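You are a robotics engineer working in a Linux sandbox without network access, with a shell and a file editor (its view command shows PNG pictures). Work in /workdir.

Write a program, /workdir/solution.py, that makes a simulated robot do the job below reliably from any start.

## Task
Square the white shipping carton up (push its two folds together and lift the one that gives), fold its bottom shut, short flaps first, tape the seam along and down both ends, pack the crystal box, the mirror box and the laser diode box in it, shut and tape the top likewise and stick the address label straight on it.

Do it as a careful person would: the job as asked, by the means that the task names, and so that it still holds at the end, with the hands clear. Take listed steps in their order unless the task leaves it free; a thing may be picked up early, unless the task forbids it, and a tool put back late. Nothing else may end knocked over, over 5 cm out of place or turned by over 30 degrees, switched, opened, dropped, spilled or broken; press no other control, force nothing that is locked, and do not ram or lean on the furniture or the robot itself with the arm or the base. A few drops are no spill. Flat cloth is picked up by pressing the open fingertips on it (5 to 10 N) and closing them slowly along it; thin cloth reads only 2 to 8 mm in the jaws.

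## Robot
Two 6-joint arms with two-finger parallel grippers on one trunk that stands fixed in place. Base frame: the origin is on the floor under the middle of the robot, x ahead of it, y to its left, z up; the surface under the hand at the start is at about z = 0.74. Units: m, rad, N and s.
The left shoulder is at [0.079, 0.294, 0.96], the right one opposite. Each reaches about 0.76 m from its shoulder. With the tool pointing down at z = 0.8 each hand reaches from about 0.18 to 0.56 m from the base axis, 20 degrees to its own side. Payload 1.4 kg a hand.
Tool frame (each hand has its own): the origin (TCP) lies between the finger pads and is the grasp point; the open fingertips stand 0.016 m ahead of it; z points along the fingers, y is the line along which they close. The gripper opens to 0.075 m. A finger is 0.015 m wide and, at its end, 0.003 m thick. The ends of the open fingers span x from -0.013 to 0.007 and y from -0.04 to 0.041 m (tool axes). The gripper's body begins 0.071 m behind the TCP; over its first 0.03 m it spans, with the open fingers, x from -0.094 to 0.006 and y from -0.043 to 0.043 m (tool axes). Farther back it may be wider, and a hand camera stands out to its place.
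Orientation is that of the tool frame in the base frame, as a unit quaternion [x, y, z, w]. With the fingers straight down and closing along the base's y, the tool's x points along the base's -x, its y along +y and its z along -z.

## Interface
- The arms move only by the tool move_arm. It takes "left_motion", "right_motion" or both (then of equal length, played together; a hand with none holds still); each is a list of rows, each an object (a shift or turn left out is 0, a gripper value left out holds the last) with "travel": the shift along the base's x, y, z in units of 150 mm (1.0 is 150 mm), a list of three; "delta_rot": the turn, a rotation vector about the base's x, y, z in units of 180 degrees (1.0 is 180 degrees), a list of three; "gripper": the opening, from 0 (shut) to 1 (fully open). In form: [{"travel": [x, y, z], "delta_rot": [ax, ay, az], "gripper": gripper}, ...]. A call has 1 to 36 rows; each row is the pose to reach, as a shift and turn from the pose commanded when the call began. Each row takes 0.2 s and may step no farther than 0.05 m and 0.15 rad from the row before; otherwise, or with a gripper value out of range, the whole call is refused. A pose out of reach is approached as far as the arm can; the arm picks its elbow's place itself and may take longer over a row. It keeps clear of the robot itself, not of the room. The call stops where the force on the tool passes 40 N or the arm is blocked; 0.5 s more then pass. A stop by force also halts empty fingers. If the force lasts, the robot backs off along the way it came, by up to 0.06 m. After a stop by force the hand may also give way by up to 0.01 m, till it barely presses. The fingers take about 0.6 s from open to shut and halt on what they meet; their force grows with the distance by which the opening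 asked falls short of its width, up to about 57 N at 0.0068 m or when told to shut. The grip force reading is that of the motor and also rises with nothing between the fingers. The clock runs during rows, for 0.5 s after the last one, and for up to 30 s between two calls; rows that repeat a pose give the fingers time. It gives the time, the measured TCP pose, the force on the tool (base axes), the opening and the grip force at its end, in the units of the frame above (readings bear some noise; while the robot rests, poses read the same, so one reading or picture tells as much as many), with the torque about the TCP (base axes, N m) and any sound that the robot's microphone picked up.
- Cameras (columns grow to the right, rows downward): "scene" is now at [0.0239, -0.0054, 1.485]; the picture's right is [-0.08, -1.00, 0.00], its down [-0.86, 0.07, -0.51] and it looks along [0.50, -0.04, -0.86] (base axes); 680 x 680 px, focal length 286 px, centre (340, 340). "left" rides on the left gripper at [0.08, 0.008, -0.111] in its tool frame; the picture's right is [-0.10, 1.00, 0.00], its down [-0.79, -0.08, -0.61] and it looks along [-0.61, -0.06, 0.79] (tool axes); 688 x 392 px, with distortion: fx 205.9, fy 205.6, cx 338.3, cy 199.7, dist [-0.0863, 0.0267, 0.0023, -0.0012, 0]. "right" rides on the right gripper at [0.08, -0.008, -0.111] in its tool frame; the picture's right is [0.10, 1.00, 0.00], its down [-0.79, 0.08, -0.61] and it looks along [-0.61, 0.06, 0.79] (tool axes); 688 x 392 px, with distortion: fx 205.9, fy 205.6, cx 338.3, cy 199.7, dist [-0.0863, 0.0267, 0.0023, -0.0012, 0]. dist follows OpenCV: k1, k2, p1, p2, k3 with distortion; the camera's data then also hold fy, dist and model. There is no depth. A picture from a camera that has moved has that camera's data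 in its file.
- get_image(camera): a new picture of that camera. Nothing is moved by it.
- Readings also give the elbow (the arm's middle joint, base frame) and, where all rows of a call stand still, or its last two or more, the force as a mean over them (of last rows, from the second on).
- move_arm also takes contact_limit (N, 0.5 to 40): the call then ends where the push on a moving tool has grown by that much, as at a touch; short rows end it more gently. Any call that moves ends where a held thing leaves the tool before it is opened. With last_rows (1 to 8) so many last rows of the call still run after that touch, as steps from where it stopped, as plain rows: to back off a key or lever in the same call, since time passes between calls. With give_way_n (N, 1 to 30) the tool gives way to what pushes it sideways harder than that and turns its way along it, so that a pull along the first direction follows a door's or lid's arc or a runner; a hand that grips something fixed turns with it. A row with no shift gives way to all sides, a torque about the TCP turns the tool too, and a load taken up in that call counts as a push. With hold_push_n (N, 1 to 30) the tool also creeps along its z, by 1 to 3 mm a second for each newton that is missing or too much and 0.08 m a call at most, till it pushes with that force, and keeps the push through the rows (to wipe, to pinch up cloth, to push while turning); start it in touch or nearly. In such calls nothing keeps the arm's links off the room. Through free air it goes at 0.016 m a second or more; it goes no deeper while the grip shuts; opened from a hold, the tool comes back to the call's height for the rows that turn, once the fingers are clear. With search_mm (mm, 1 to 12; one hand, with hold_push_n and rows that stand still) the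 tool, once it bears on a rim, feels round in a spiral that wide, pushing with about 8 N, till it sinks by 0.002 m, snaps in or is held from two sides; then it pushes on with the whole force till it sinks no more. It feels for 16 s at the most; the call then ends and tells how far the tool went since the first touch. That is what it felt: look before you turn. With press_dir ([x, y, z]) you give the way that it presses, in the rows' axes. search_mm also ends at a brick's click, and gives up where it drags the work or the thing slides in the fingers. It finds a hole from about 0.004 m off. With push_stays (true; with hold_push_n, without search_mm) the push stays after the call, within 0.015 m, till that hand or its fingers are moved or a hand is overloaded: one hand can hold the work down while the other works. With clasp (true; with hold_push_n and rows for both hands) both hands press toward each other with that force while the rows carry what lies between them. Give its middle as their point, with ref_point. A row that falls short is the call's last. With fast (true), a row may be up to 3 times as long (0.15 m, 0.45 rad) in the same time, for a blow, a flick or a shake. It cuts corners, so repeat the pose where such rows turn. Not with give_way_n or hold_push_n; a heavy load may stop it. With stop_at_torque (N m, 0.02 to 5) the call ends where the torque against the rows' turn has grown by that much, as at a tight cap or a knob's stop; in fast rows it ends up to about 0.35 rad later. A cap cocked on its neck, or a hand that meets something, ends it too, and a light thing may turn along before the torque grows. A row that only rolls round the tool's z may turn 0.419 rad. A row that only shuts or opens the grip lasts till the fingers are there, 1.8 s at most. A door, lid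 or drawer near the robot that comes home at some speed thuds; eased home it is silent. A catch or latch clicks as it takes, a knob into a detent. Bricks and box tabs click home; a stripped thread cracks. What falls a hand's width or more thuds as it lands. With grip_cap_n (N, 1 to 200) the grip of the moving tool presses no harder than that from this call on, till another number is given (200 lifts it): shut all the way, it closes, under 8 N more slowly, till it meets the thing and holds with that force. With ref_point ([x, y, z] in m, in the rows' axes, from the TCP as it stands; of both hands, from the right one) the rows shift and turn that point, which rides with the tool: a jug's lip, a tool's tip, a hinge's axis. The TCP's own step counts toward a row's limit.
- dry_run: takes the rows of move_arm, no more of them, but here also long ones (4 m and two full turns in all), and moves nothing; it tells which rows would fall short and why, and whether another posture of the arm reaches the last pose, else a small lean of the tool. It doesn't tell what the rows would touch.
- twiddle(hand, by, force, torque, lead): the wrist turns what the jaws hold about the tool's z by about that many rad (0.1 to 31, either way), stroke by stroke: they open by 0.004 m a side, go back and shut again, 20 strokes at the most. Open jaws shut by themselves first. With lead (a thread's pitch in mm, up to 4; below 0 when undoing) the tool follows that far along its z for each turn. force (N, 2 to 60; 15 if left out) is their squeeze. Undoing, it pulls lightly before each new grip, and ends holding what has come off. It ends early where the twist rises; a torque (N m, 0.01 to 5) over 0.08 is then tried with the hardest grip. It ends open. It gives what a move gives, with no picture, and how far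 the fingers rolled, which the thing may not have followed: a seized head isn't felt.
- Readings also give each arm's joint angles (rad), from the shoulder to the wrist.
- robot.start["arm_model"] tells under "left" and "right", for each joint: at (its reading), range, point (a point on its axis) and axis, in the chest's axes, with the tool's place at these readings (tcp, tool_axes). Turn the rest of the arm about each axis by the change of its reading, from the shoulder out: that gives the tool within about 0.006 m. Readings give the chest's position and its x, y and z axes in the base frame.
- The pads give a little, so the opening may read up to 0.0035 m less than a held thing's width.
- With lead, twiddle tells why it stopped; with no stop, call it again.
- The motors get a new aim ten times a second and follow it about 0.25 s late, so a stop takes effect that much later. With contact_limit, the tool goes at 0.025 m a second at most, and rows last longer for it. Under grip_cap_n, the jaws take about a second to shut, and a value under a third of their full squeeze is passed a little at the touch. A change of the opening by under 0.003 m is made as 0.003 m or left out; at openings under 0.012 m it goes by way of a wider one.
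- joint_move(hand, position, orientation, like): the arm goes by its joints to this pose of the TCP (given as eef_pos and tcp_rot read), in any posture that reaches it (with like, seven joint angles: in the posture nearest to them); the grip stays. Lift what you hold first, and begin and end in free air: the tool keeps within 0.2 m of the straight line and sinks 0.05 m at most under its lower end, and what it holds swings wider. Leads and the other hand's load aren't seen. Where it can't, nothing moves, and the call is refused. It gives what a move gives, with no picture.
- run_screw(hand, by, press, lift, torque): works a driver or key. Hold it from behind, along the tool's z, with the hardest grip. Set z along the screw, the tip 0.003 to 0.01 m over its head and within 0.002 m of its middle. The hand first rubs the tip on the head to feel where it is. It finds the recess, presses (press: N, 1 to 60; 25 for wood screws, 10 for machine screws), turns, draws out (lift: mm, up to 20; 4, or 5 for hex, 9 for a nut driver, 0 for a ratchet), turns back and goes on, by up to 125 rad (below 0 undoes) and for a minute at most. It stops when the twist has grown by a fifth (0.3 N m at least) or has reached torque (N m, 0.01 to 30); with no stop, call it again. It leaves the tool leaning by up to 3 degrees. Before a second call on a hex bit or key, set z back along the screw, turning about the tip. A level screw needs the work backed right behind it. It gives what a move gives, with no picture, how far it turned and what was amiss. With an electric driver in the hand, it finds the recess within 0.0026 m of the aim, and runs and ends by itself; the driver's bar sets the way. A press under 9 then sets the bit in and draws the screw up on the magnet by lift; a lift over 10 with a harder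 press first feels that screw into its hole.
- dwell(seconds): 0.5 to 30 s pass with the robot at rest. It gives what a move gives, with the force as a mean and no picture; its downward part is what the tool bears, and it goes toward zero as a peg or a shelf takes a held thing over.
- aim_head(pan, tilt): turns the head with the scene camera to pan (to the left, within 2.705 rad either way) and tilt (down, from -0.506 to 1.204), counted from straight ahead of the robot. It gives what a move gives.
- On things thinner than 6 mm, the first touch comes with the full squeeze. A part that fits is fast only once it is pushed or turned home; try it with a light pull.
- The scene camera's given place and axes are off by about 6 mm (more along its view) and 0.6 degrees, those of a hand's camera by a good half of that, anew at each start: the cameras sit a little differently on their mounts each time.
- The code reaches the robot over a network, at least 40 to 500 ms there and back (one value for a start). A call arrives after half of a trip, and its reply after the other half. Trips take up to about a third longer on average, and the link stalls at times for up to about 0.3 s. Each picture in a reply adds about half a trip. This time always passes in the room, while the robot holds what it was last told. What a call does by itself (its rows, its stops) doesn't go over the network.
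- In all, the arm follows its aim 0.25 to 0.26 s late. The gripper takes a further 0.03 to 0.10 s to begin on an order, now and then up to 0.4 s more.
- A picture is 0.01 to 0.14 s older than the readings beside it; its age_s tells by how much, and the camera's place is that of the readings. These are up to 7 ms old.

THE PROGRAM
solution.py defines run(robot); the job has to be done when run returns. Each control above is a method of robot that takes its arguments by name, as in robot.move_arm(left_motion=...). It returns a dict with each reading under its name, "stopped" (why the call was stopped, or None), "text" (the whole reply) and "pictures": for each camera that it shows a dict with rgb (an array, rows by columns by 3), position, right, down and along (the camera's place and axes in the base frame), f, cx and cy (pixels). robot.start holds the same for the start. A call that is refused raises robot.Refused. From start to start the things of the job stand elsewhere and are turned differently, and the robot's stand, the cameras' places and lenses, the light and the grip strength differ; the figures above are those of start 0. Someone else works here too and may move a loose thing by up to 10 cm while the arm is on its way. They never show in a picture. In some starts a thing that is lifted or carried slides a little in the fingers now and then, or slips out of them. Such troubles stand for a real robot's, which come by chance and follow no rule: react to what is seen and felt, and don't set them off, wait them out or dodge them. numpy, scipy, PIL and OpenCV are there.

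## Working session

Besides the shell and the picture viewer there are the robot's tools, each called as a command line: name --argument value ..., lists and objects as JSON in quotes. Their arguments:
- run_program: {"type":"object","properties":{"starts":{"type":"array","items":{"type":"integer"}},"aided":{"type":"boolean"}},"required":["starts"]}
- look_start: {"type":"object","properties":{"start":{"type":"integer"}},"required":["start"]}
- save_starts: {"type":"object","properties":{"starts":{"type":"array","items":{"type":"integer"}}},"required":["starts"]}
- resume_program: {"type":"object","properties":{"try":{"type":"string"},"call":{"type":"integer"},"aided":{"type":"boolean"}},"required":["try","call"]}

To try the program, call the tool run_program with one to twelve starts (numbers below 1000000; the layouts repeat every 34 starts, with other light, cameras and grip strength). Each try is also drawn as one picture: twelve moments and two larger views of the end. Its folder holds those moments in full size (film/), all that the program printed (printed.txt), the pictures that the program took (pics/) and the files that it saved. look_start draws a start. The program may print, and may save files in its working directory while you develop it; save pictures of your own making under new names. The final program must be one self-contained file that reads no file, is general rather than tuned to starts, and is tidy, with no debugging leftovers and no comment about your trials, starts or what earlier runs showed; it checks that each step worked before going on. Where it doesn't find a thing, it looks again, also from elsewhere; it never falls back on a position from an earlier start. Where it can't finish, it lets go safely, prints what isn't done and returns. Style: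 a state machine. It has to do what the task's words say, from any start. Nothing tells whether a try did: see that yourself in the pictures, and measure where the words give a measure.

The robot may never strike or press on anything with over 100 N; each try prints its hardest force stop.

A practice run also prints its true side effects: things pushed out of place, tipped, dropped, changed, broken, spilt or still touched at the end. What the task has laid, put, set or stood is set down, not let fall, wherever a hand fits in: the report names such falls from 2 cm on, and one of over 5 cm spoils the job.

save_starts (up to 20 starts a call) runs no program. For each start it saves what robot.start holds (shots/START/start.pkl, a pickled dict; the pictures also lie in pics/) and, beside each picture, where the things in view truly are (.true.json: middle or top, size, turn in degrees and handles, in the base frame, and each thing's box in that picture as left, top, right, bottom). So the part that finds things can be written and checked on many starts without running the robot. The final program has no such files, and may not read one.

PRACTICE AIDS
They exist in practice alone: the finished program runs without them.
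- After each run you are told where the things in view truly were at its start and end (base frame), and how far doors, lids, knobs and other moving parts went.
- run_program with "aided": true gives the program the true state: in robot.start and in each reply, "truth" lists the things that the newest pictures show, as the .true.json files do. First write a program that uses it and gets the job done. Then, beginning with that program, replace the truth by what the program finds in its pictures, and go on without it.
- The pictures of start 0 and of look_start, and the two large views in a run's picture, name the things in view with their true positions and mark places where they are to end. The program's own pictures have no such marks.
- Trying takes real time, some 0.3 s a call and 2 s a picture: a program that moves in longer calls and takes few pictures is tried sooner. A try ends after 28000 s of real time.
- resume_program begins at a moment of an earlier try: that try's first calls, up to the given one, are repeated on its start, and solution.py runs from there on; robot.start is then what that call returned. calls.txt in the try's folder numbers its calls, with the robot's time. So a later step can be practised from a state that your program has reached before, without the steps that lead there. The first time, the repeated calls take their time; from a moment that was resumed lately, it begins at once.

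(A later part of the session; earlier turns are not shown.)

View /workdir/pics/a.png

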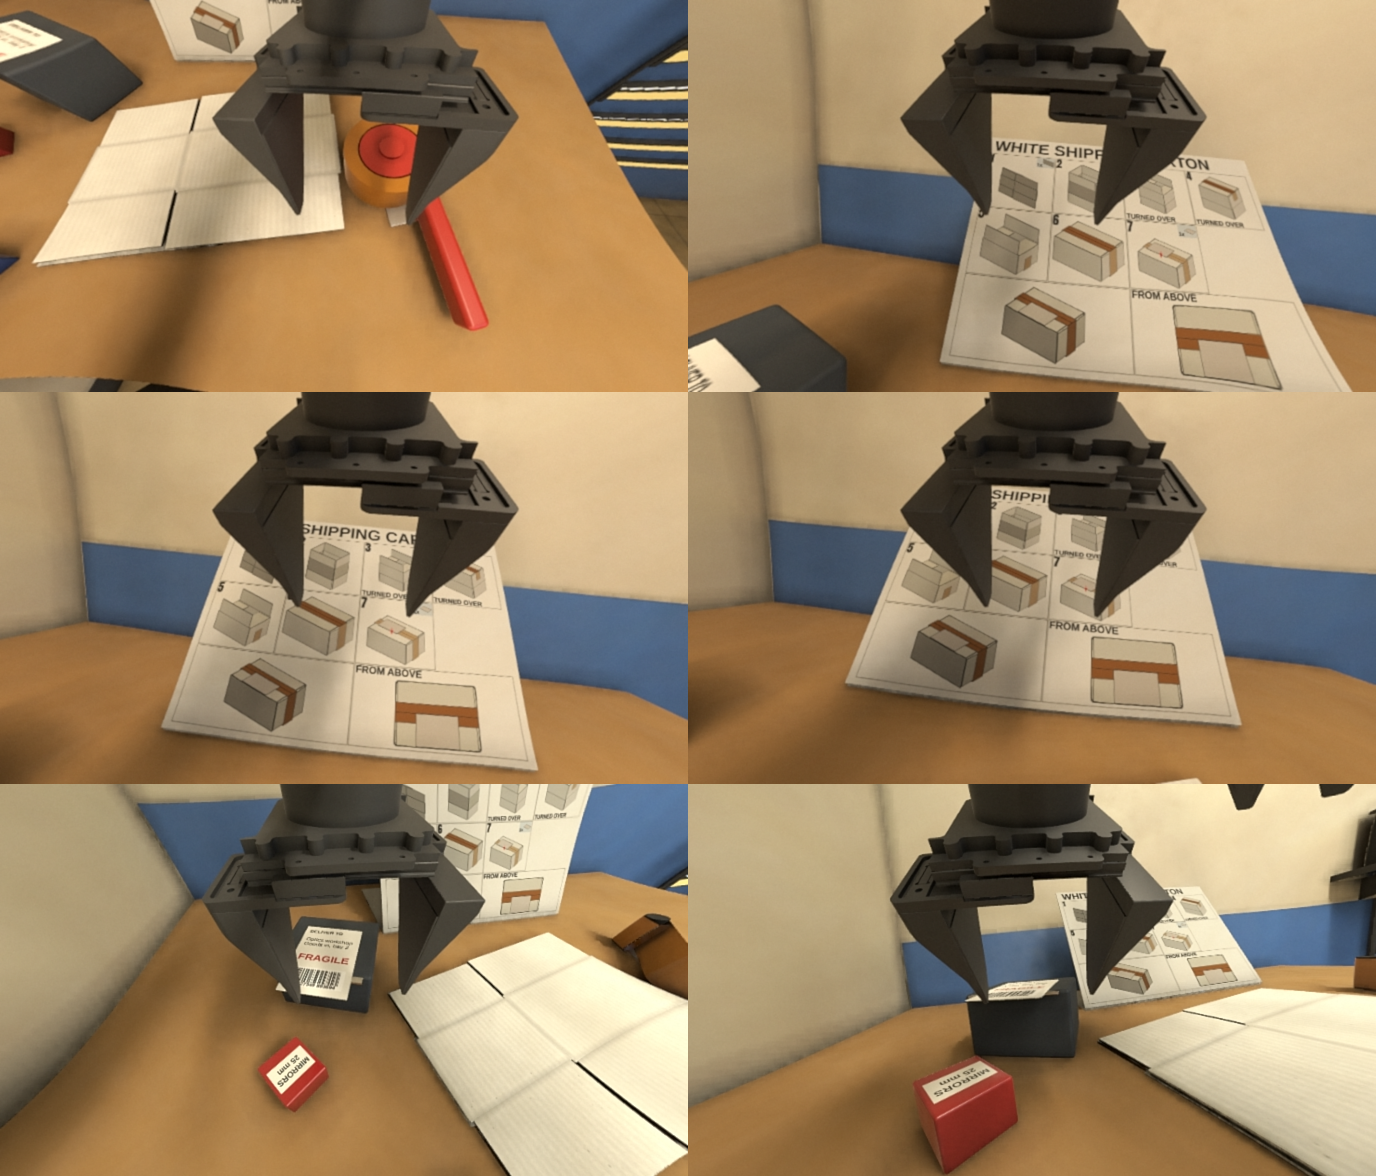

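View /workdir/pics/b.png

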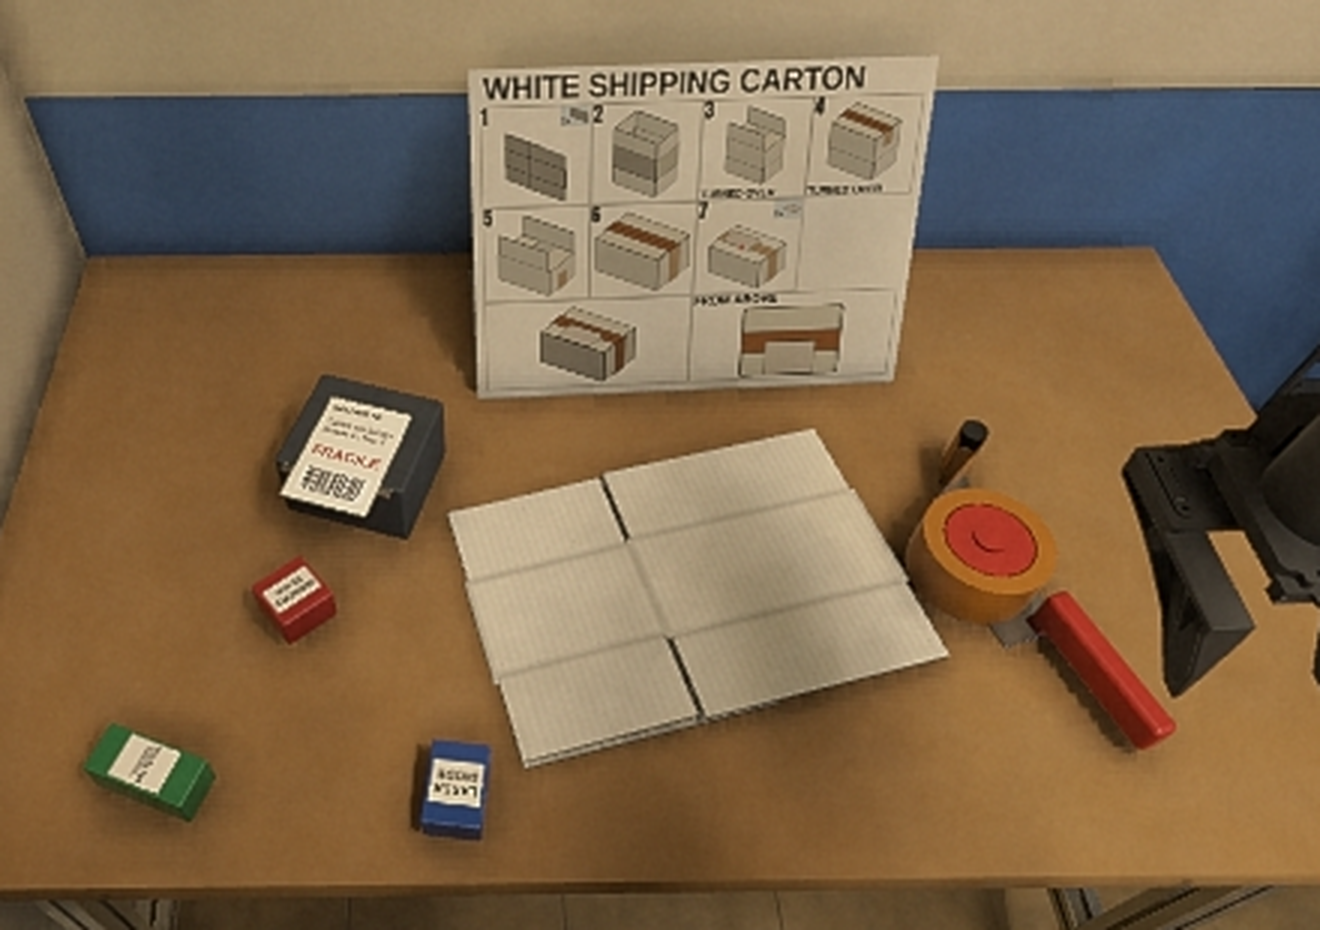

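```bash
cd /workdir; cat > dev/core.py <<'E'
import numpy as np, time
import cv2
from scipy.spatial.transform import Rotation as Rot

HANDS = ('left', 'right')
Z = np.array([0., 0., 1.])
def unit(v):
    v = np.asarray(v, float); return v / np.linalg.norm(v)
def rot(axis, deg):
    return Rot.from_rotvec(unit(axis) * np.radians(deg)).as_matrix()
def rotvec(R):
    return Rot.from_matrix(R).as_rotvec()
DOWN = np.diag([-1., 1., -1.])
def ori(yaw=0, pitch=0, roll=0):
    """yaw about z, pitch: fingers tipped outward from straight down, roll about tool z"""
    return rot(Z, yaw) @ rot([0, 1, 0], -pitch) @ DOWN @ rot(Z, roll)
def frame(z, x):
    z = unit(z); x = unit(np.asarray(x, float) - np.dot(x, z) * z)
    return np.column_stack([x, np.cross(z, x), z])

class Kin:
    def __init__(s, m, chest=np.array([0, 0, .96])):
        k = [0, 1, 3, 4, 5, 6]
        s.at = np.array(m['at'])[k]; s.lim = np.array(m['range'])[k]
        s.pt = np.array(m['point'])[k] + chest; s.ax = np.array([unit(m['axis'][i]) for i in k])
        s.tcp = np.array(m['tcp']) + chest; s.R = Rot.from_matrix(np.array(m['tool_axes']).T).as_matrix()
    def fk(s, q, full=False):
        R = np.eye(3); t = np.zeros(3); P = []; A = []
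        for i in range(6):
            P.append(R @ s.pt[i] + t); A.append(R @ s.ax[i])
            Ri = cv2.Rodrigues(s.ax[i] * (q[i] - s.at[i]))[0]
            t = t + R @ (s.pt[i] - Ri @ s.pt[i]); R = R @ Ri
        if full: return R @ s.tcp + t, R @ s.R, np.array(P), np.array(A)
        return R @ s.tcp + t, R @ s.R
    def ik(s, p, R, q0=None, it=40):
        q = np.array(s.at if q0 is None else q0, float)
        for _ in range(it):
            pp, RR, P, A = s.fk(q, True)
            e = np.r_[p - pp, .2 * cv2.Rodrigues(R @ RR.T)[0].ravel()]
            if np.linalg.norm(e) < 2e-4: break
            J = np.vstack([np.cross(A, pp - P).T, .2 * A.T])
            d = J.T @ np.linalg.solve(J @ J.T + 1e-5 * np.eye(6), e)
            q = np.clip(q + d * min(1, .4 / np.abs(d).max()), s.lim[:, 0], s.lim[:, 1])
        return q, np.linalg.norm(e)

class Bot:
    def __init__(s, robot):
        s.robot = robot; s.r = robot.start
        s.cmd = {h: s.pose(h) for h in HANDS}
        s.verbose = True
    def pose(s, h):
        return np.array(s.r[h + '_eef_pos']), Rot.from_quat(s.r[h + '_tcp_rot']).as_matrix()
    def q(s, h): return np.array(s.r[h + '_joint angles'])[[0, 1, 3, 4, 5, 6]]
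    def gap(s, h): return s.r[h + '_finger_gap']
    def force(s, h): return np.array(s.r[h + '_wrist_force'])
    def move(s, left=None, right=None, v=.035, w=.12, hold=0, tag='', **kw):
        """each: list of (p, R, grip); None keeps the last value. Segments are played together."""
        paths = {h: p for h, p in (('left', left), ('right', right)) if p is not None}
        n = max(len(p) for p in paths.values())
        cur = {h: s.cmd[h] for h in paths}; rows = {h: [] for h in paths}
        for i in range(n):
            tg = {}; m = 1
            for h, P in paths.items():
                wp = tuple(P[i]) if i < len(P) else (None,)
                p, R, g = (wp + (None, None))[:3]
                p = cur[h][0] if p is None else np.array(p, float); R = cur[h][1] if R is None else R
                rv = rotvec(R @ cur[h][1].T); tg[h] = (p, R, g, rv)
                m = max(m, int(np.ceil(max(np.linalg.norm(p - cur[h][0]) / v, np.linalg.norm(rv) / w) - 1e-6)))
            for h, (p, R, g, rv) in tg.items():
                for k in range(1, m + 1):
                    rows[h].append((cur[h][0] + (p - cur[h][0]) * k / m, Rot.from_rotvec(rv * k / m).as_matrix() @ cur[h][1], g))
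                cur[h] = (p, R)
        for h in rows: rows[h] += [rows[h][-1]] * hold
        N = len(next(iter(rows.values())))
        for a in range(0, N, 36):
            args = {}
            for h in rows:
                p0, R0 = s.cmd[h]; out = []
                for p, R, g in rows[h][a:a + 36]:
                    d = {'travel': ((p - p0) / .15).tolist(), 'delta_rot': (rotvec(R @ R0.T) / np.pi).tolist()}
                    if g is not None: d['gripper'] = float(np.clip(g / .075, 0, 1))
                    out.append(d)
                args[h + '_motion'] = out
            s.r = s.robot.move_arm(**args, **kw)
            short = [k + ': ' + str(v_) for k, v_ in s.r.items() if 'out of reach' in k]
            bad = s.r['stopped'] or short
            for h in rows:
                s.cmd[h] = s.pose(h) if bad or 'hold_push_n' in kw or 'give_way_n' in kw else rows[h][min(a + 36, N) - 1][:2]
            if s.verbose:
                o = f"[{s.r['time_s']:.1f}] {tag}"
                for h in rows:
                    p, R = s.pose(h); pc, Rc = rows[h][min(a + 36, N) - 1][:2]
                    o += f" {h[0]}: p{np.round(p,3).tolist()} e{np.round((p-pc)*1e3).astype(int).tolist()} a{np.degrees(np.linalg.norm(rotvec(R@Rc.T))):.1f} F{s.r[h+'_wrist_force']} g{s.gap(h):.4f}/{s.r[h+'_grip_force']}"
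                extra = [f'{k}: {v_}' for k, v_ in s.r.items() if not k.startswith(('left_', 'right_', 'chest', 'head', 'time_s', 'text', 'pictures', 'truth', 'stopped')) and 'joints allow' not in k]
                print(o, s.r['stopped'] or '', *extra)
            if bad: return False
        return True
    def go(s, h, p=None, R=None, g=None, **kw):
        return s.move(**{h: [(p, R, g)]}, **kw)
    def look(s, cam):
        r = s.robot.get_image(camera=cam)
        s.truth = {t['name'].replace('white shipping ', ''): t for t in r.get('truth', [])}
        return r['pictures'][cam]
E
cat > dev/mk.sh <<'E'
#!/bin/bash
# usage: mk.sh files...   -> concatenates into solution.py
cd /workdir/dev; cat "$@" > /workdir/solution.py; python3 -m py_compile /workdir/solution.py
E
chmod +x dev/mk.sh
cat > dev/sheet.py <<'E'
import sys,glob,os
from PIL import Image, ImageDraw
# sheet.py run pattern [cols] [crop l,t,r,b] [scale]
run=sorted(glob.glob('/workdir/runs/'+sys.argv[1]+'*'))[-1] if sys.argv[1]!='last' else sorted(glob.glob('/workdir/runs/*'),key=os.path.getmtime)[-1]
fs=[]
for p in sys.argv[2].split(','): fs+=sorted(glob.glob(run+'/pics/'+p+'.png'))
fs=[f for f in fs if not os.path.basename(f).startswith('000_')]
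cols=int(sys.argv[3]) if len(sys.argv)>3 else 2
crop=eval(sys.argv[4]) if len(sys.argv)>4 and sys.argv[4]!='-' else None
sc=float(sys.argv[5]) if len(sys.argv)>5 else 1
ims=[]
for f in fs:
    im=Image.open(f)
    if 'scene' not in f: im=im.rotate(180)
    elif crop: im=im.crop(crop)
    if crop and not any('scene' in g for g in fs): im=im.crop(crop)
    im=im.resize((int(im.width*sc),int(im.height*sc)),Image.LANCZOS)
    ImageDraw.Draw(im).text((3,3),os.path.basename(f)[:-4],fill=(255,0,255)); ims.append(im)
w=max(i.width for i in ims);h=max(i.height for i in ims)
W=Image.new('RGB',(w*cols,h*((len(ims)+cols-1)//cols)))
for i,im in enumerate(ims): W.paste(im,((i%cols)*w,(i//cols)*h))
W.save('/workdir/pics/a.png'); print(run,len(ims),W.size)
E
cat > dev/e1.py <<'E'
def run(robot):
    b=Bot(robot)
    print(robot.dry_run(right_motion=[{'travel':[0,-1,0]}]))
    b.go('left',[.3,.3,.98],ori(0,10))
    for p,R in [([.50,-.45,.84],ori(0,-25)),([.42,-.47,.83],ori(0,-25)),([.52,-.36,.83],ori(-75,-5)),([.42,-.40,.83],ori(-75,0)),([.50,-.52,.83],ori(75,0)),([.40,-.55,.83],ori(75,0)),([.56,-.38,.80],ori(-80,20))]:
        b.go('right',np.array(b.cmd['right'][0])+[0,0,.04])
        b.go('right',np.array(p)+[0,0,.04],R); b.go('right',p,R); b.look('right')
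    b.go('right',[.4,-.3,.95],ori(0,0))
    b.go('right',[.4,-.05,.93],ori(0,0))
    b.go('left',[.36,.12,.96],ori(-80,30)); b.look('left')
    b.go('right',[.4,-.05,.93],ori(80,0)); b.look('left')
    b.go('right',None,None,0,hold=3); b.look('left')
    b.go('right',[.4,-.05,.93],ori(0,0)); b.look('left')
E
dev/mk.sh core.py e1.py
```

```text
(no output)
```

run_program --starts '[1]' --aided true

```text
start 1: the program ran to its end; ended at 58 s after 40 calls; force stops 0; side effects: none; picture: runs/005_start1/film.png
truly, at the start (base frame, m): white shipping carton middle [0.477, -0.109, 0.742], turned -76.0 degrees; crystal box middle [0.322, 0.25, 0.757], turned 158.0 degrees; white shipping carton inside top [0.434, -0.12, 0.818], turned -76.0 degrees; mirror box middle [0.473, 0.154, 0.757], turned 129.0 degrees; laser diode box middle [0.307, 0.017, 0.755], turned 83.0 degrees; address label middle [0.586, 0.11, 0.815], turned -108.0 degrees; white shipping carton left bottom flap middle [0.386, -0.096, 0.748], turned to 0.0 degrees (shut 90.0, open 0.0); white shipping carton front bottom flap middle [0.391, -0.131, 0.742], turned to 0.0 degrees (shut 90.0, open 0.0); white shipping carton left wall middle [0.468, -0.075, 0.748], turned to 2.0 degrees (shut 90.0, open 0.0); white shipping carton back bottom flap middle [0.427, -0.276, 0.751], turned to 0.0 degrees (shut 90.0, open 0.0); white shipping carton back wall middle [0.513, -0.254, 0.751], turned to 178.0 degrees (shut 90.0, open 0.0); white shipping carton left top flap middle [0.551, -0.054, 0.748], turned to 0.0 degrees (shut 90.0, open 0.0); white shipping carton front top flap middle [0.563, -0.087, 0.742], turned to 0.0 degrees (shut 90.0, open 0.0); label feeder middle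 [0.61, 0.102, 0.777], turned -108.0 degrees; white shipping carton back top flap middle [0.599, -0.233, 0.751], turned to 0.0 degrees (shut 90.0, open 0.0); red tape gun middle [0.472, -0.453, 0.769], turned 19.0 degrees
truly, at the end (base frame, m): white shipping carton middle [0.477, -0.109, 0.742], turned -76.0 degrees; crystal box middle [0.322, 0.25, 0.757], turned 158.0 degrees; white shipping carton inside top [0.434, -0.12, 0.818], turned -76.0 degrees; mirror box middle [0.473, 0.154, 0.757], turned 129.0 degrees; laser diode box middle [0.307, 0.017, 0.755], turned 83.0 degrees; address label middle [0.586, 0.11, 0.815], turned -108.0 degrees; white shipping carton left bottom flap middle [0.386, -0.096, 0.748], turned to 0.0 degrees (shut 90.0, open 0.0); white shipping carton left wall middle [0.468, -0.075, 0.748], turned to 2.0 degrees (shut 90.0, open 0.0); white shipping carton front bottom flap middle [0.391, -0.131, 0.742], turned to 0.0 degrees (shut 90.0, open 0.0); white shipping carton left top flap middle [0.551, -0.054, 0.748], turned to 0.0 degrees (shut 90.0, open 0.0); white shipping carton front top flap middle [0.563, -0.087, 0.742], turned to 0.0 degrees (shut 90.0, open 0.0); white shipping carton back bottom flap middle [0.427, -0.276, 0.751], turned to 0.0 degrees (shut 90.0, open 0.0); white shipping carton back wall middle [0.513, -0.254, 0.751], turned to 178.0 degrees (shut 90.0, open 0.0); label feeder middle [0.61, 0.102, 0.777], turned -108.0 degrees; white shipping carton back top flap middle [0.599, -0.233, 0.751], turned to 0.0 degrees (shut 90.0, open 0.0); red tape gun middle [0.472, -0.454, 0.769], turned 19.0 degrees
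truly, parts that move: white shipping carton left bottom flap turns from 90 (shut) to 0 (open) degrees: 0 at the start, 0 to 0 on the way, 0 at the end; white shipping carton front bottom flap turns from 90 (shut) to 0 (open) degrees: 0 at the start, 0 to 0 on the way, 0 at the end; white shipping carton left wall turns from 90 (shut) to 0 (open) degrees: 2 at the start, 2 to 2 on the way, 2 at the end; white shipping carton back bottom flap turns from 90 (shut) to 0 (open) degrees: 0 at the start, 0 to 0 on the way, 0 at the end; white shipping carton back wall turns from 90 (shut) to 0 (open) degrees: 178 at the start, 178 to 178 on the way, 178 at the end; white shipping carton left top flap turns from 90 (shut) to 0 (open) degrees: 0 at the start, 0 to 0 on the way, 0 at the end; white shipping carton front top flap turns from 90 (shut) to 0 (open) degrees: 0 at the start, 0 to 0 on the way, 0 at the end; white shipping carton back top flap turns from 90 (shut) to 0 (open) degrees: 0 at the start, 0 to 0 on the way, 0 at the end
409, -0.318, 0.924] e[-11, 152, 54] a11.6 F[0.2, -0.1, 0.7] g0.0750/0.0  right hand out of reach, approached as far as the arm can: row 1 (row 1: joint 4 at its end (1 is at the shoulder); short by 0.01 m and 0.017 rad)
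[10.0]  r: p[0.412, -0.392, 0.874] e[-9, 78, 44] a5.6 F[-1.9, 0.8, 0.6] g0.0750/0.1  right hand out of reach, approached as far as the arm can: row 4 (row 4: joint 4 at its end (1 is at the shoulder); short by 0.03 m and 0.035 rad)
[11.4]  r: p[0.411, -0.392, 0.874] e[0, 0, -40] a0.5 F[7.9, -0.9, 0.8] g0.0750/0.1  right hand out of reach, approached as far as the arm can: row 1 (row 1: joint 4 at its end (1 is at the shoulder); short by 0.017 m and 0.0 rad)
[12.6]  r: p[0.419, -0.391, 0.875] e[-101, -31, 5] a70.2 F[-7.6, 2.2, -0.8] g0.0750/0.1  right hand out of reach, approached as far as the arm can: row 2 (row 2: joint 4 at its end (1 is at the shoulder); short by 0.011 m and 0.105 rad)
[15.5]  r: p[0.52, -0.362, 0.826] e[0, -2, -4] a0.7 F[1.7, -1.1, -0.7] g0.0750/0.1 
[16.9]  r: p[0.518, -0.363, 0.865] e[-2, -3, -5] a0.7 F[6.8, -0.6, 0.4] g0.0750/0.0 
[18.5]  r: p[0.42, -0.401, 0.868] e[0, -1, -2] a0.7 F[4.1, -0.7, -0.5] g0.0750/0.0 
[19.6]  r: p[0.421, -0.401, 0.832] e[1, -1, 2] a0.7 F[-0.1, 0.1, -0.1] g0.0750/0.2 
[21.1]  r: p[0.418, -0.399, 0.866] e[-2, 1, -4] a0.7 F[-0.5, -0.1, -0.9] g0.0750/0.1 
[26.2]  r: p[0.5, -0.518, 0.868] e[0, 2, -1] a0.5 F[6.3, -1.1, 0.8] g0.0750/0.0 
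[27.4]  r: p[0.5, -0.519, 0.835] e[0, 1, 5] a0.7 F[1.9, -0.7, -0.1] g0.0750/0.1 
[28.8]  r: p[0.5, -0.519, 0.867] e[0, 1, -3] a0.6 F[4.8, -0.7, -1.0] g0.0750/0.1 
[30.2]  r: p[0.401, -0.551, 0.868] e[1, -1, -2] a0.6 F[3.2, -2.2, -0.1] g0.0750/0.0 
[31.3]  r: p[0.401, -0.551, 0.835] e[1, -1, 5] a0.6 F[1.6, -1.3, 0.6] g0.0750/0.1 
[32.8]  r: p[0.399, -0.55, 0.869] e[-1, 0, -1] a0.8 F[-0.1, 0.1, -1.0] g0.0750/0.0 
[38.1]  r: p[0.56, -0.381, 0.841] e[0, -1, 1] a0.5 F[-4.4, 0.0, -0.3] g0.0750/0.1 
[39.2]  r: p[0.56, -0.382, 0.81] e[0, -2, 9] a0.6 F[4.3, 0.3, 5.8] g0.0750/0.1 
[42.7]  r: p[0.402, -0.302, 0.948] e[2, -2, -2] a1.0 F[5.1, 0.0, 0.9] g0.0750/0.0 
[45.0]  r: p[0.399, -0.05, 0.931] e[-1, 0, 1] a0.6 F[-5.7, -3.8, -1.8] g0.0750/0.1 
[48.2]  l: p[0.358, 0.122, 0.961] e[-3, 3, 1] a0.5 F[-2.0, -0.3, 0.4] g0.0750/0.1 
[51.6]  r: p[0.401, -0.05, 0.927] e[1, 0, -3] a1.0 F[7.4, 5.8, 0.2] g0.0750/0.0 
[54.0]  r: p[0.4, -0.051, 0.93] e[0, -1, 0] a0.7 F[-1.5, 0.0, -0.3] g0.0000/36.1 
[57.4]  r: p[0.399, -0.05, 0.927] e[-1, 0, -3] a0.6 F[-3.3, -1.7, -1.3] g0.0000/36.0
```

```bash
cd /workdir; python3 dev/sheet.py last '*_right' 2
```

```text
/workdir/runs/005_start1 7 (1376, 1568)
```

View /workdir/pics/a.png

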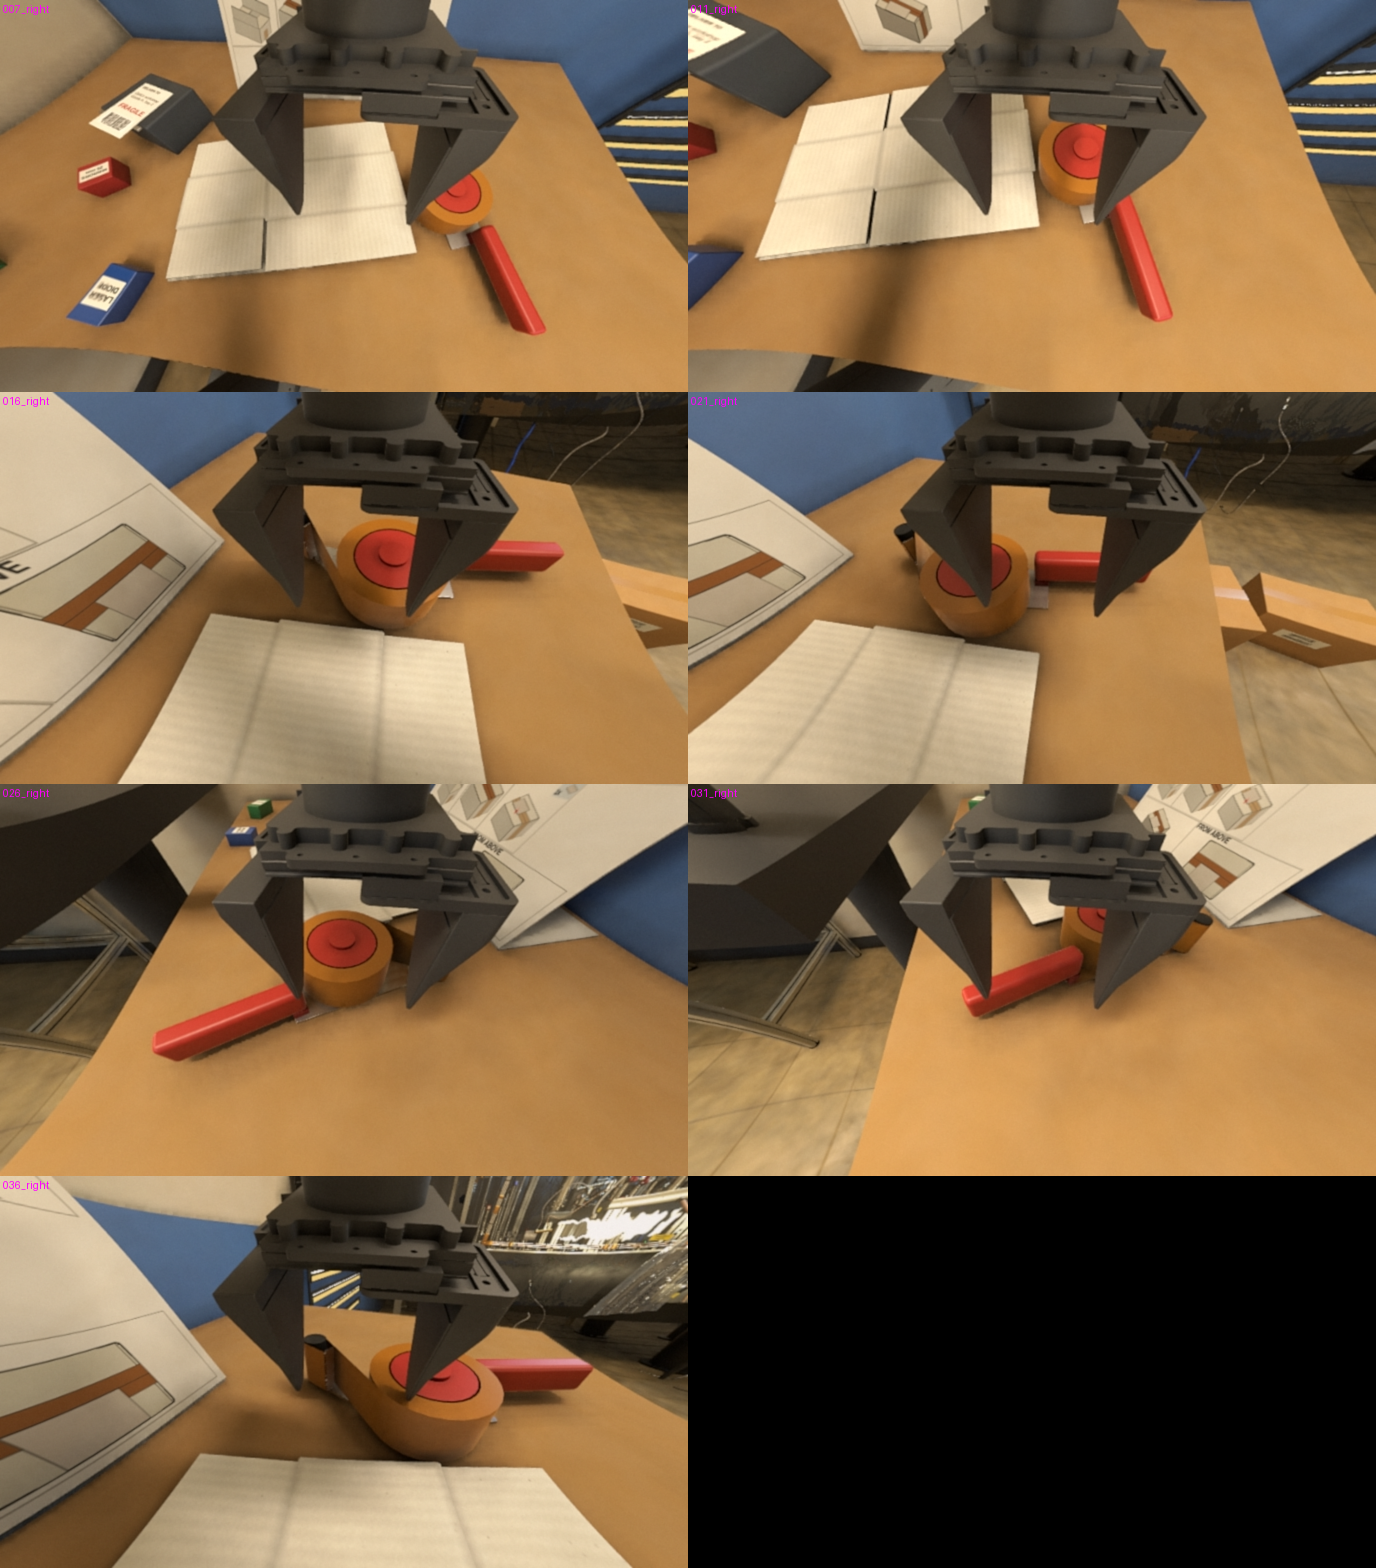

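```bash
cd /workdir; head -c 900 runs/005_start1/printed.txt; python3 dev/sheet.py last '*_left' 2
```

```text
{'stopped': None, 'text': 'every row is in reach', 'every row is in reach': '', 'truth': [{'name': 'white shipping carton', 'centre': [0.477, -0.109, 0.742], 'size': [0.22, 0.101, 0.004], 'yaw': -76.0, 'tilt': 0, 'foot_top_z': [0.74, 0.743]}, {'name': 'crystal box', 'centre': [0.322, 0.25, 0.757], 'size': [0.04, 0.085, 0.035], 'yaw': 158.0, 'tilt': 0, 'foot_top_z': [0.74, 0.775]}, {'name': 'white shipping carton inside', 'top': [0.434, -0.12, 0.818], 'size': [0.208, 0.138], 'yaw': -76.0}, {'name': 'mirror box', 'centre': [0.473, 0.154, 0.757], 'size': [0.05, 0.05, 0.035], 'yaw': 129.0, 'tilt': 0, 'foot_top_z': [0.74, 0.775]}, {'name': 'laser diode box', 'centre': [0.307, 0.017, 0.755], 'size': [0.045, 0.065, 0.03], 'yaw': 83.0, 'tilt': 0, 'foot_top_z': [0.74, 0.77]}, {'name': 'address label', 'centre': [0.586, 0.11, 0.815], 'size': [0.076, 0.114, 0.0], 'yaw': -108.0, 'tilt': 0, 'foot_top/workdir/runs/005_start1 4 (1376, 784)
```

View /workdir/pics/a.png

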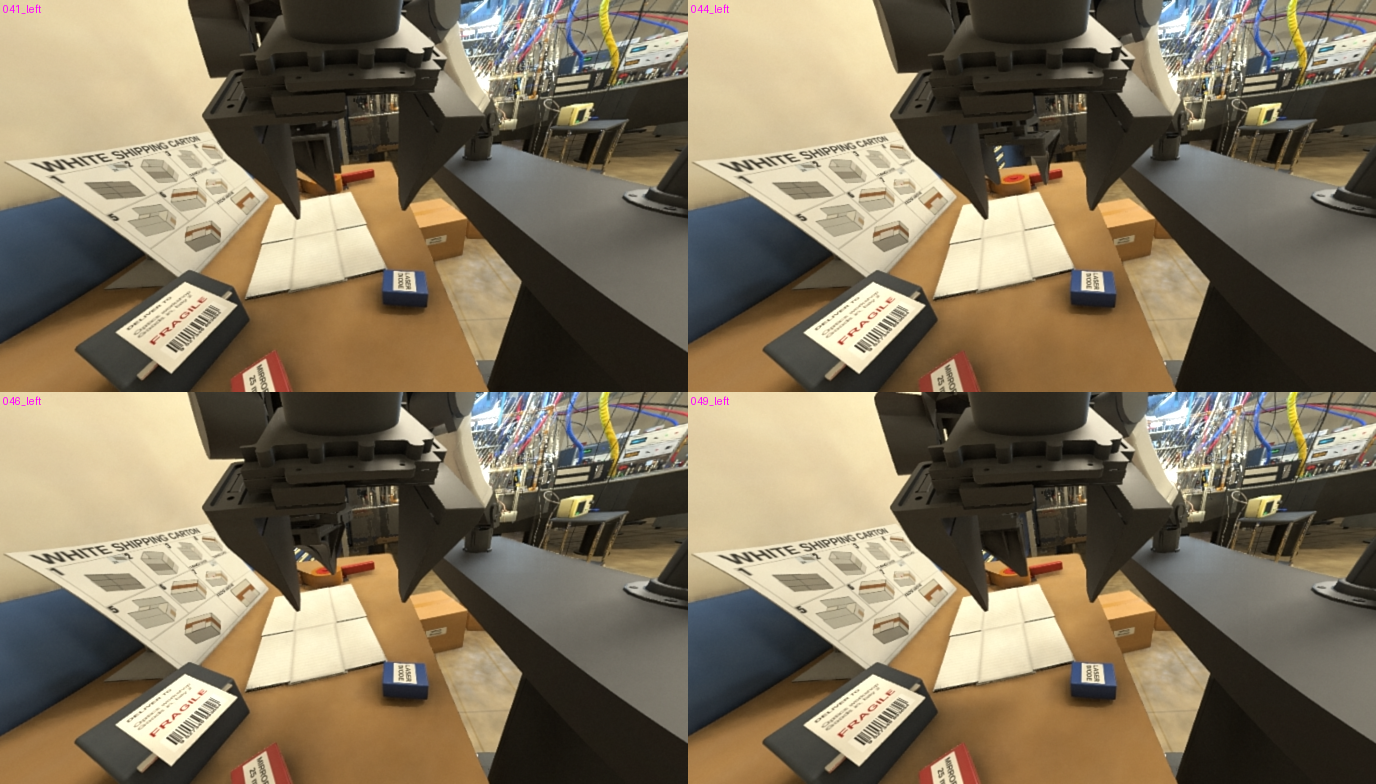

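```bash
cd /workdir; cat > dev/e1.py <<'E'
def run(robot):
    b=Bot(robot)
    b.move(left=[([.25,.36,.98],ori(0,10))],right=[([.33,-.1,1.1],ori(30,50))])
    b.go('right',[.30,.05,1.25],ori(60,90,0)); b.look('scene')
    b.go('right',[.30,.05,1.25],ori(60,90,-90)); b.look('scene')
    b.go('right',None,None,0,hold=3); b.look('scene')
    b.go('right',[.30,.05,1.25],ori(60,90,0)); b.look('scene')
    b.go('right',[.30,.05,1.25],ori(60,90,90)); b.look('scene')
    b.go('right',[.33,-.1,1.1],ori(30,50),.075)
    b.go('right',[.35,-.4,.93],ori(0,0)); b.look('right'); b.look('scene')
    t=b.truth['red tape gun']; H=np.array(t['handles'][0]); y=t['yaw']
    d=rot(Z,y)[:,0]; H=H+.02*d
    b.go('right',H+[0,0,.08],ori(y,0)); b.go('right',H+[0,0,-.004],v=.015); b.look('right')
    b.go('right',None,None,0,hold=4); b.look('right'); print(b.truth.get('red tape gun'))
    b.go('right',H+[0,0,.1],v=.015,hold=3); b.look('right'); print(b.truth.get('red tape gun'))
    b.go('right',[.33,-.2,1.0],ori(40,20))
    b.go('right',[.25,-.1,1.15],ori(60,50)); b.look('scene');b.look('right')
    b.go('right',[.25,-.05,1.2],ori(60,80,-80)); b.look('scene');b.look('right')
    b.go('right',[.25,-.05,1.2],ori(60,80,0)); b.look('scene');b.look('right')
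    b.go('right',[.25,-.05,1.2],ori(60,80,80)); b.look('scene');b.look('right')
E
dev/mk.sh core.py e1.py
```

```text
(no output)
```

run_program --starts '[1]' --aided true

```text
start 1: the program ran to its end; ended at 53 s after 35 calls; force stops 0; side effects: pk gun is still touched; picture: runs/006_start1/film.png
truly, at the start (base frame, m): white shipping carton middle [0.477, -0.109, 0.742], turned -76.0 degrees; crystal box middle [0.322, 0.25, 0.757], turned 158.0 degrees; white shipping carton inside top [0.434, -0.12, 0.818], turned -76.0 degrees; mirror box middle [0.473, 0.154, 0.757], turned 129.0 degrees; laser diode box middle [0.307, 0.017, 0.755], turned 83.0 degrees; address label middle [0.586, 0.11, 0.815], turned -108.0 degrees; white shipping carton left bottom flap middle [0.386, -0.096, 0.748], turned to 0.0 degrees (shut 90.0, open 0.0); white shipping carton front bottom flap middle [0.391, -0.131, 0.742], turned to 0.0 degrees (shut 90.0, open 0.0); white shipping carton left wall middle [0.468, -0.075, 0.748], turned to 2.0 degrees (shut 90.0, open 0.0); white shipping carton back bottom flap middle [0.427, -0.276, 0.751], turned to 0.0 degrees (shut 90.0, open 0.0); white shipping carton back wall middle [0.513, -0.254, 0.751], turned to 178.0 degrees (shut 90.0, open 0.0); white shipping carton left top flap middle [0.551, -0.054, 0.748], turned to 0.0 degrees (shut 90.0, open 0.0); white shipping carton front top flap middle [0.563, -0.087, 0.742], turned to 0.0 degrees (shut 90.0, open 0.0); label feeder middle [0.61, 0.102, 0.777], turned -108.0 degrees; white shipping carton back top flap middle [0.599, -0.233, 0.751], turned to 0.0 degrees (shut 90.0, open 0.0); red tape gun middle [0.472, -0.453, 0.769], turned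 19.0 degrees
truly, at the end (base frame, m): white shipping carton middle [0.477, -0.109, 0.742], turned -76.0 degrees; crystal box middle [0.322, 0.25, 0.757], turned 158.0 degrees; white shipping carton inside top [0.434, -0.12, 0.818], turned -76.0 degrees; mirror box middle [0.473, 0.154, 0.757], turned 129.0 degrees; laser diode box middle [0.307, 0.017, 0.755], turned 83.0 degrees; address label middle [0.586, 0.11, 0.815], turned -108.0 degrees; red tape gun middle [0.317, -0.07, 1.186], turned -19.0 degrees; white shipping carton left bottom flap middle [0.386, -0.096, 0.748], turned to 0.0 degrees (shut 90.0, open 0.0)
truly, parts that move: white shipping carton left bottom flap turns from 90 (shut) to 0 (open) degrees: 0 at the start, 0 to 0 on the way, 0 at the end; white shipping carton front bottom flap turns from 90 (shut) to 0 (open) degrees: 0 at the start, 0 to 0 on the way, 0 at the end; white shipping carton left wall turns from 90 (shut) to 0 (open) degrees: 2 at the start, 2 to 2 on the way, 2 at the end; white shipping carton back bottom flap turns from 90 (shut) to 0 (open) degrees: 0 at the start, 0 to 0 on the way, 0 at the end; white shipping carton back wall turns from 90 (shut) to 0 (open) degrees: 178 at the start, 178 to 178 on the way, 178 at the end; white shipping carton left top flap turns from 90 (shut) to 0 (open) degrees: 0 at the start, 0 to 0 on the way, 0 at the end; white shipping carton front top flap turns from 90 (shut) to 0 (open) degrees: 0 at the start, 0 to 0 on the way, 0 at the end; white shipping carton back top flap turns from 90 (shut) to 0 (open) degrees: 0 at the start, 0 to 0 on the way, 0 at the end
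[2.5]  l: p[0.251, 0.36, 0.978] e[1, 0, -1] a0.4 F[0.8, 0.5, 0.7] g0.0750/0.0 r: p[0.331, -0.1, 1.099] e[1, 0, -1] a0.6 F[-0.2, -1.6, -2.7] g0.0750/0.2 
[4.8]  r: p[0.3, 0.047, 1.246] e[0, -3, -4] a1.0 F[0.4, -1.0, -0.1] g0.0750/0.1 
[8.7]  r: p[0.301, 0.05, 1.249] e[1, 0, -1] a0.5 F[-0.2, -0.1, -2.9] g0.0750/0.1 
[11.2]  r: p[0.301, 0.05, 1.249] e[1, 0, -1] a0.2 F[0.4, 0.1, 0.3] g0.0000/36.0 
[15.1]  r: p[0.3, 0.05, 1.25] e[1, 0, 0] a0.4 F[-0.1, 0.1, -0.1] g0.0000/35.9 
[19.0]  r: p[0.3, 0.052, 1.249] e[0, 2, -1] a0.2 F[0.8, 1.2, 0.0] g0.0000/36.2 
[22.8]  r: p[0.33, -0.099, 1.1] e[0, 1, 0] a0.3 F[2.2, 0.7, 2.4] g0.0750/0.0 
[25.6]  r: p[0.35, -0.398, 0.93] e[0, 2, 0] a0.5 F[2.6, -0.7, 0.8] g0.0750/0.1 
[27.9]  r: p[0.407, -0.493, 0.85] e[-1, 1, 1] a0.3 F[-4.1, 1.8, -0.5] g0.0750/0.1 
[29.8]  r: p[0.409, -0.493, 0.768] e[1, 1, 3] a0.2 F[-1.8, 0.2, 0.9] g0.0750/0.2 
[32.2]  r: p[0.409, -0.493, 0.768] e[1, 0, 3] a0.4 F[-0.6, 1.5, 0.9] g0.0218/52.2 
{'name': 'red tape gun', 'centre': [0.472, -0.452, 0.769], 'size': [0.307, 0.125, 0.058], 'yaw': 20.0, 'tilt': 1, 'foot_top_z': [0.739, 0.799], 'handles': [[0.389, -0.5, 0.77]]}
[35.3]  r: p[0.4, -0.491, 0.855] e[-8, 3, -14] a3.1 F[0.4, -0.2, -5.1] g0.0218/52.2 
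{'name': 'red tape gun', 'centre': [0.463, -0.45, 0.852], 'size': [0.307, 0.125, 0.058], 'yaw': 20.0, 'tilt': 3, 'foot_top_z': [0.814, 0.889], 'handles': [[0.381, -0.498, 0.856]]}
[38.4]  r: p[0.317, -0.207, 0.985] e[-13, -7, -15] a5.2 F[-2.2, -0.5, -6.8] g0.0218/52.1 
[40.3]  r: p[0.242, -0.11, 1.127] e[-8, -10, -23] a6.9 F[1.2, -0.2, -2.5] g0.0218/51.5 
[44.3]  r: p[0.249, -0.053, 1.163] e[-1, -3, -37] a8.4 F[-0.3, 3.5, -0.4] g0.0218/51.6 
[48.1]  r: p[0.246, -0.056, 1.16] e[-4, -6, -40] a8.3 F[-2.0, -0.4, -7.6] g0.0218/52.0 
[52.0]  r: p[0.248, -0.051, 1.165] e[-2, -1, -35] a9.4 F[2.0, 0.9, -1.5] g0.0218/51.3
```

```bash
cd /workdir; python3 dev/sheet.py last '*_scene' 3 100,0,600,480
```

```text
/workdir/runs/006_start1 10 (1500, 1920)
```

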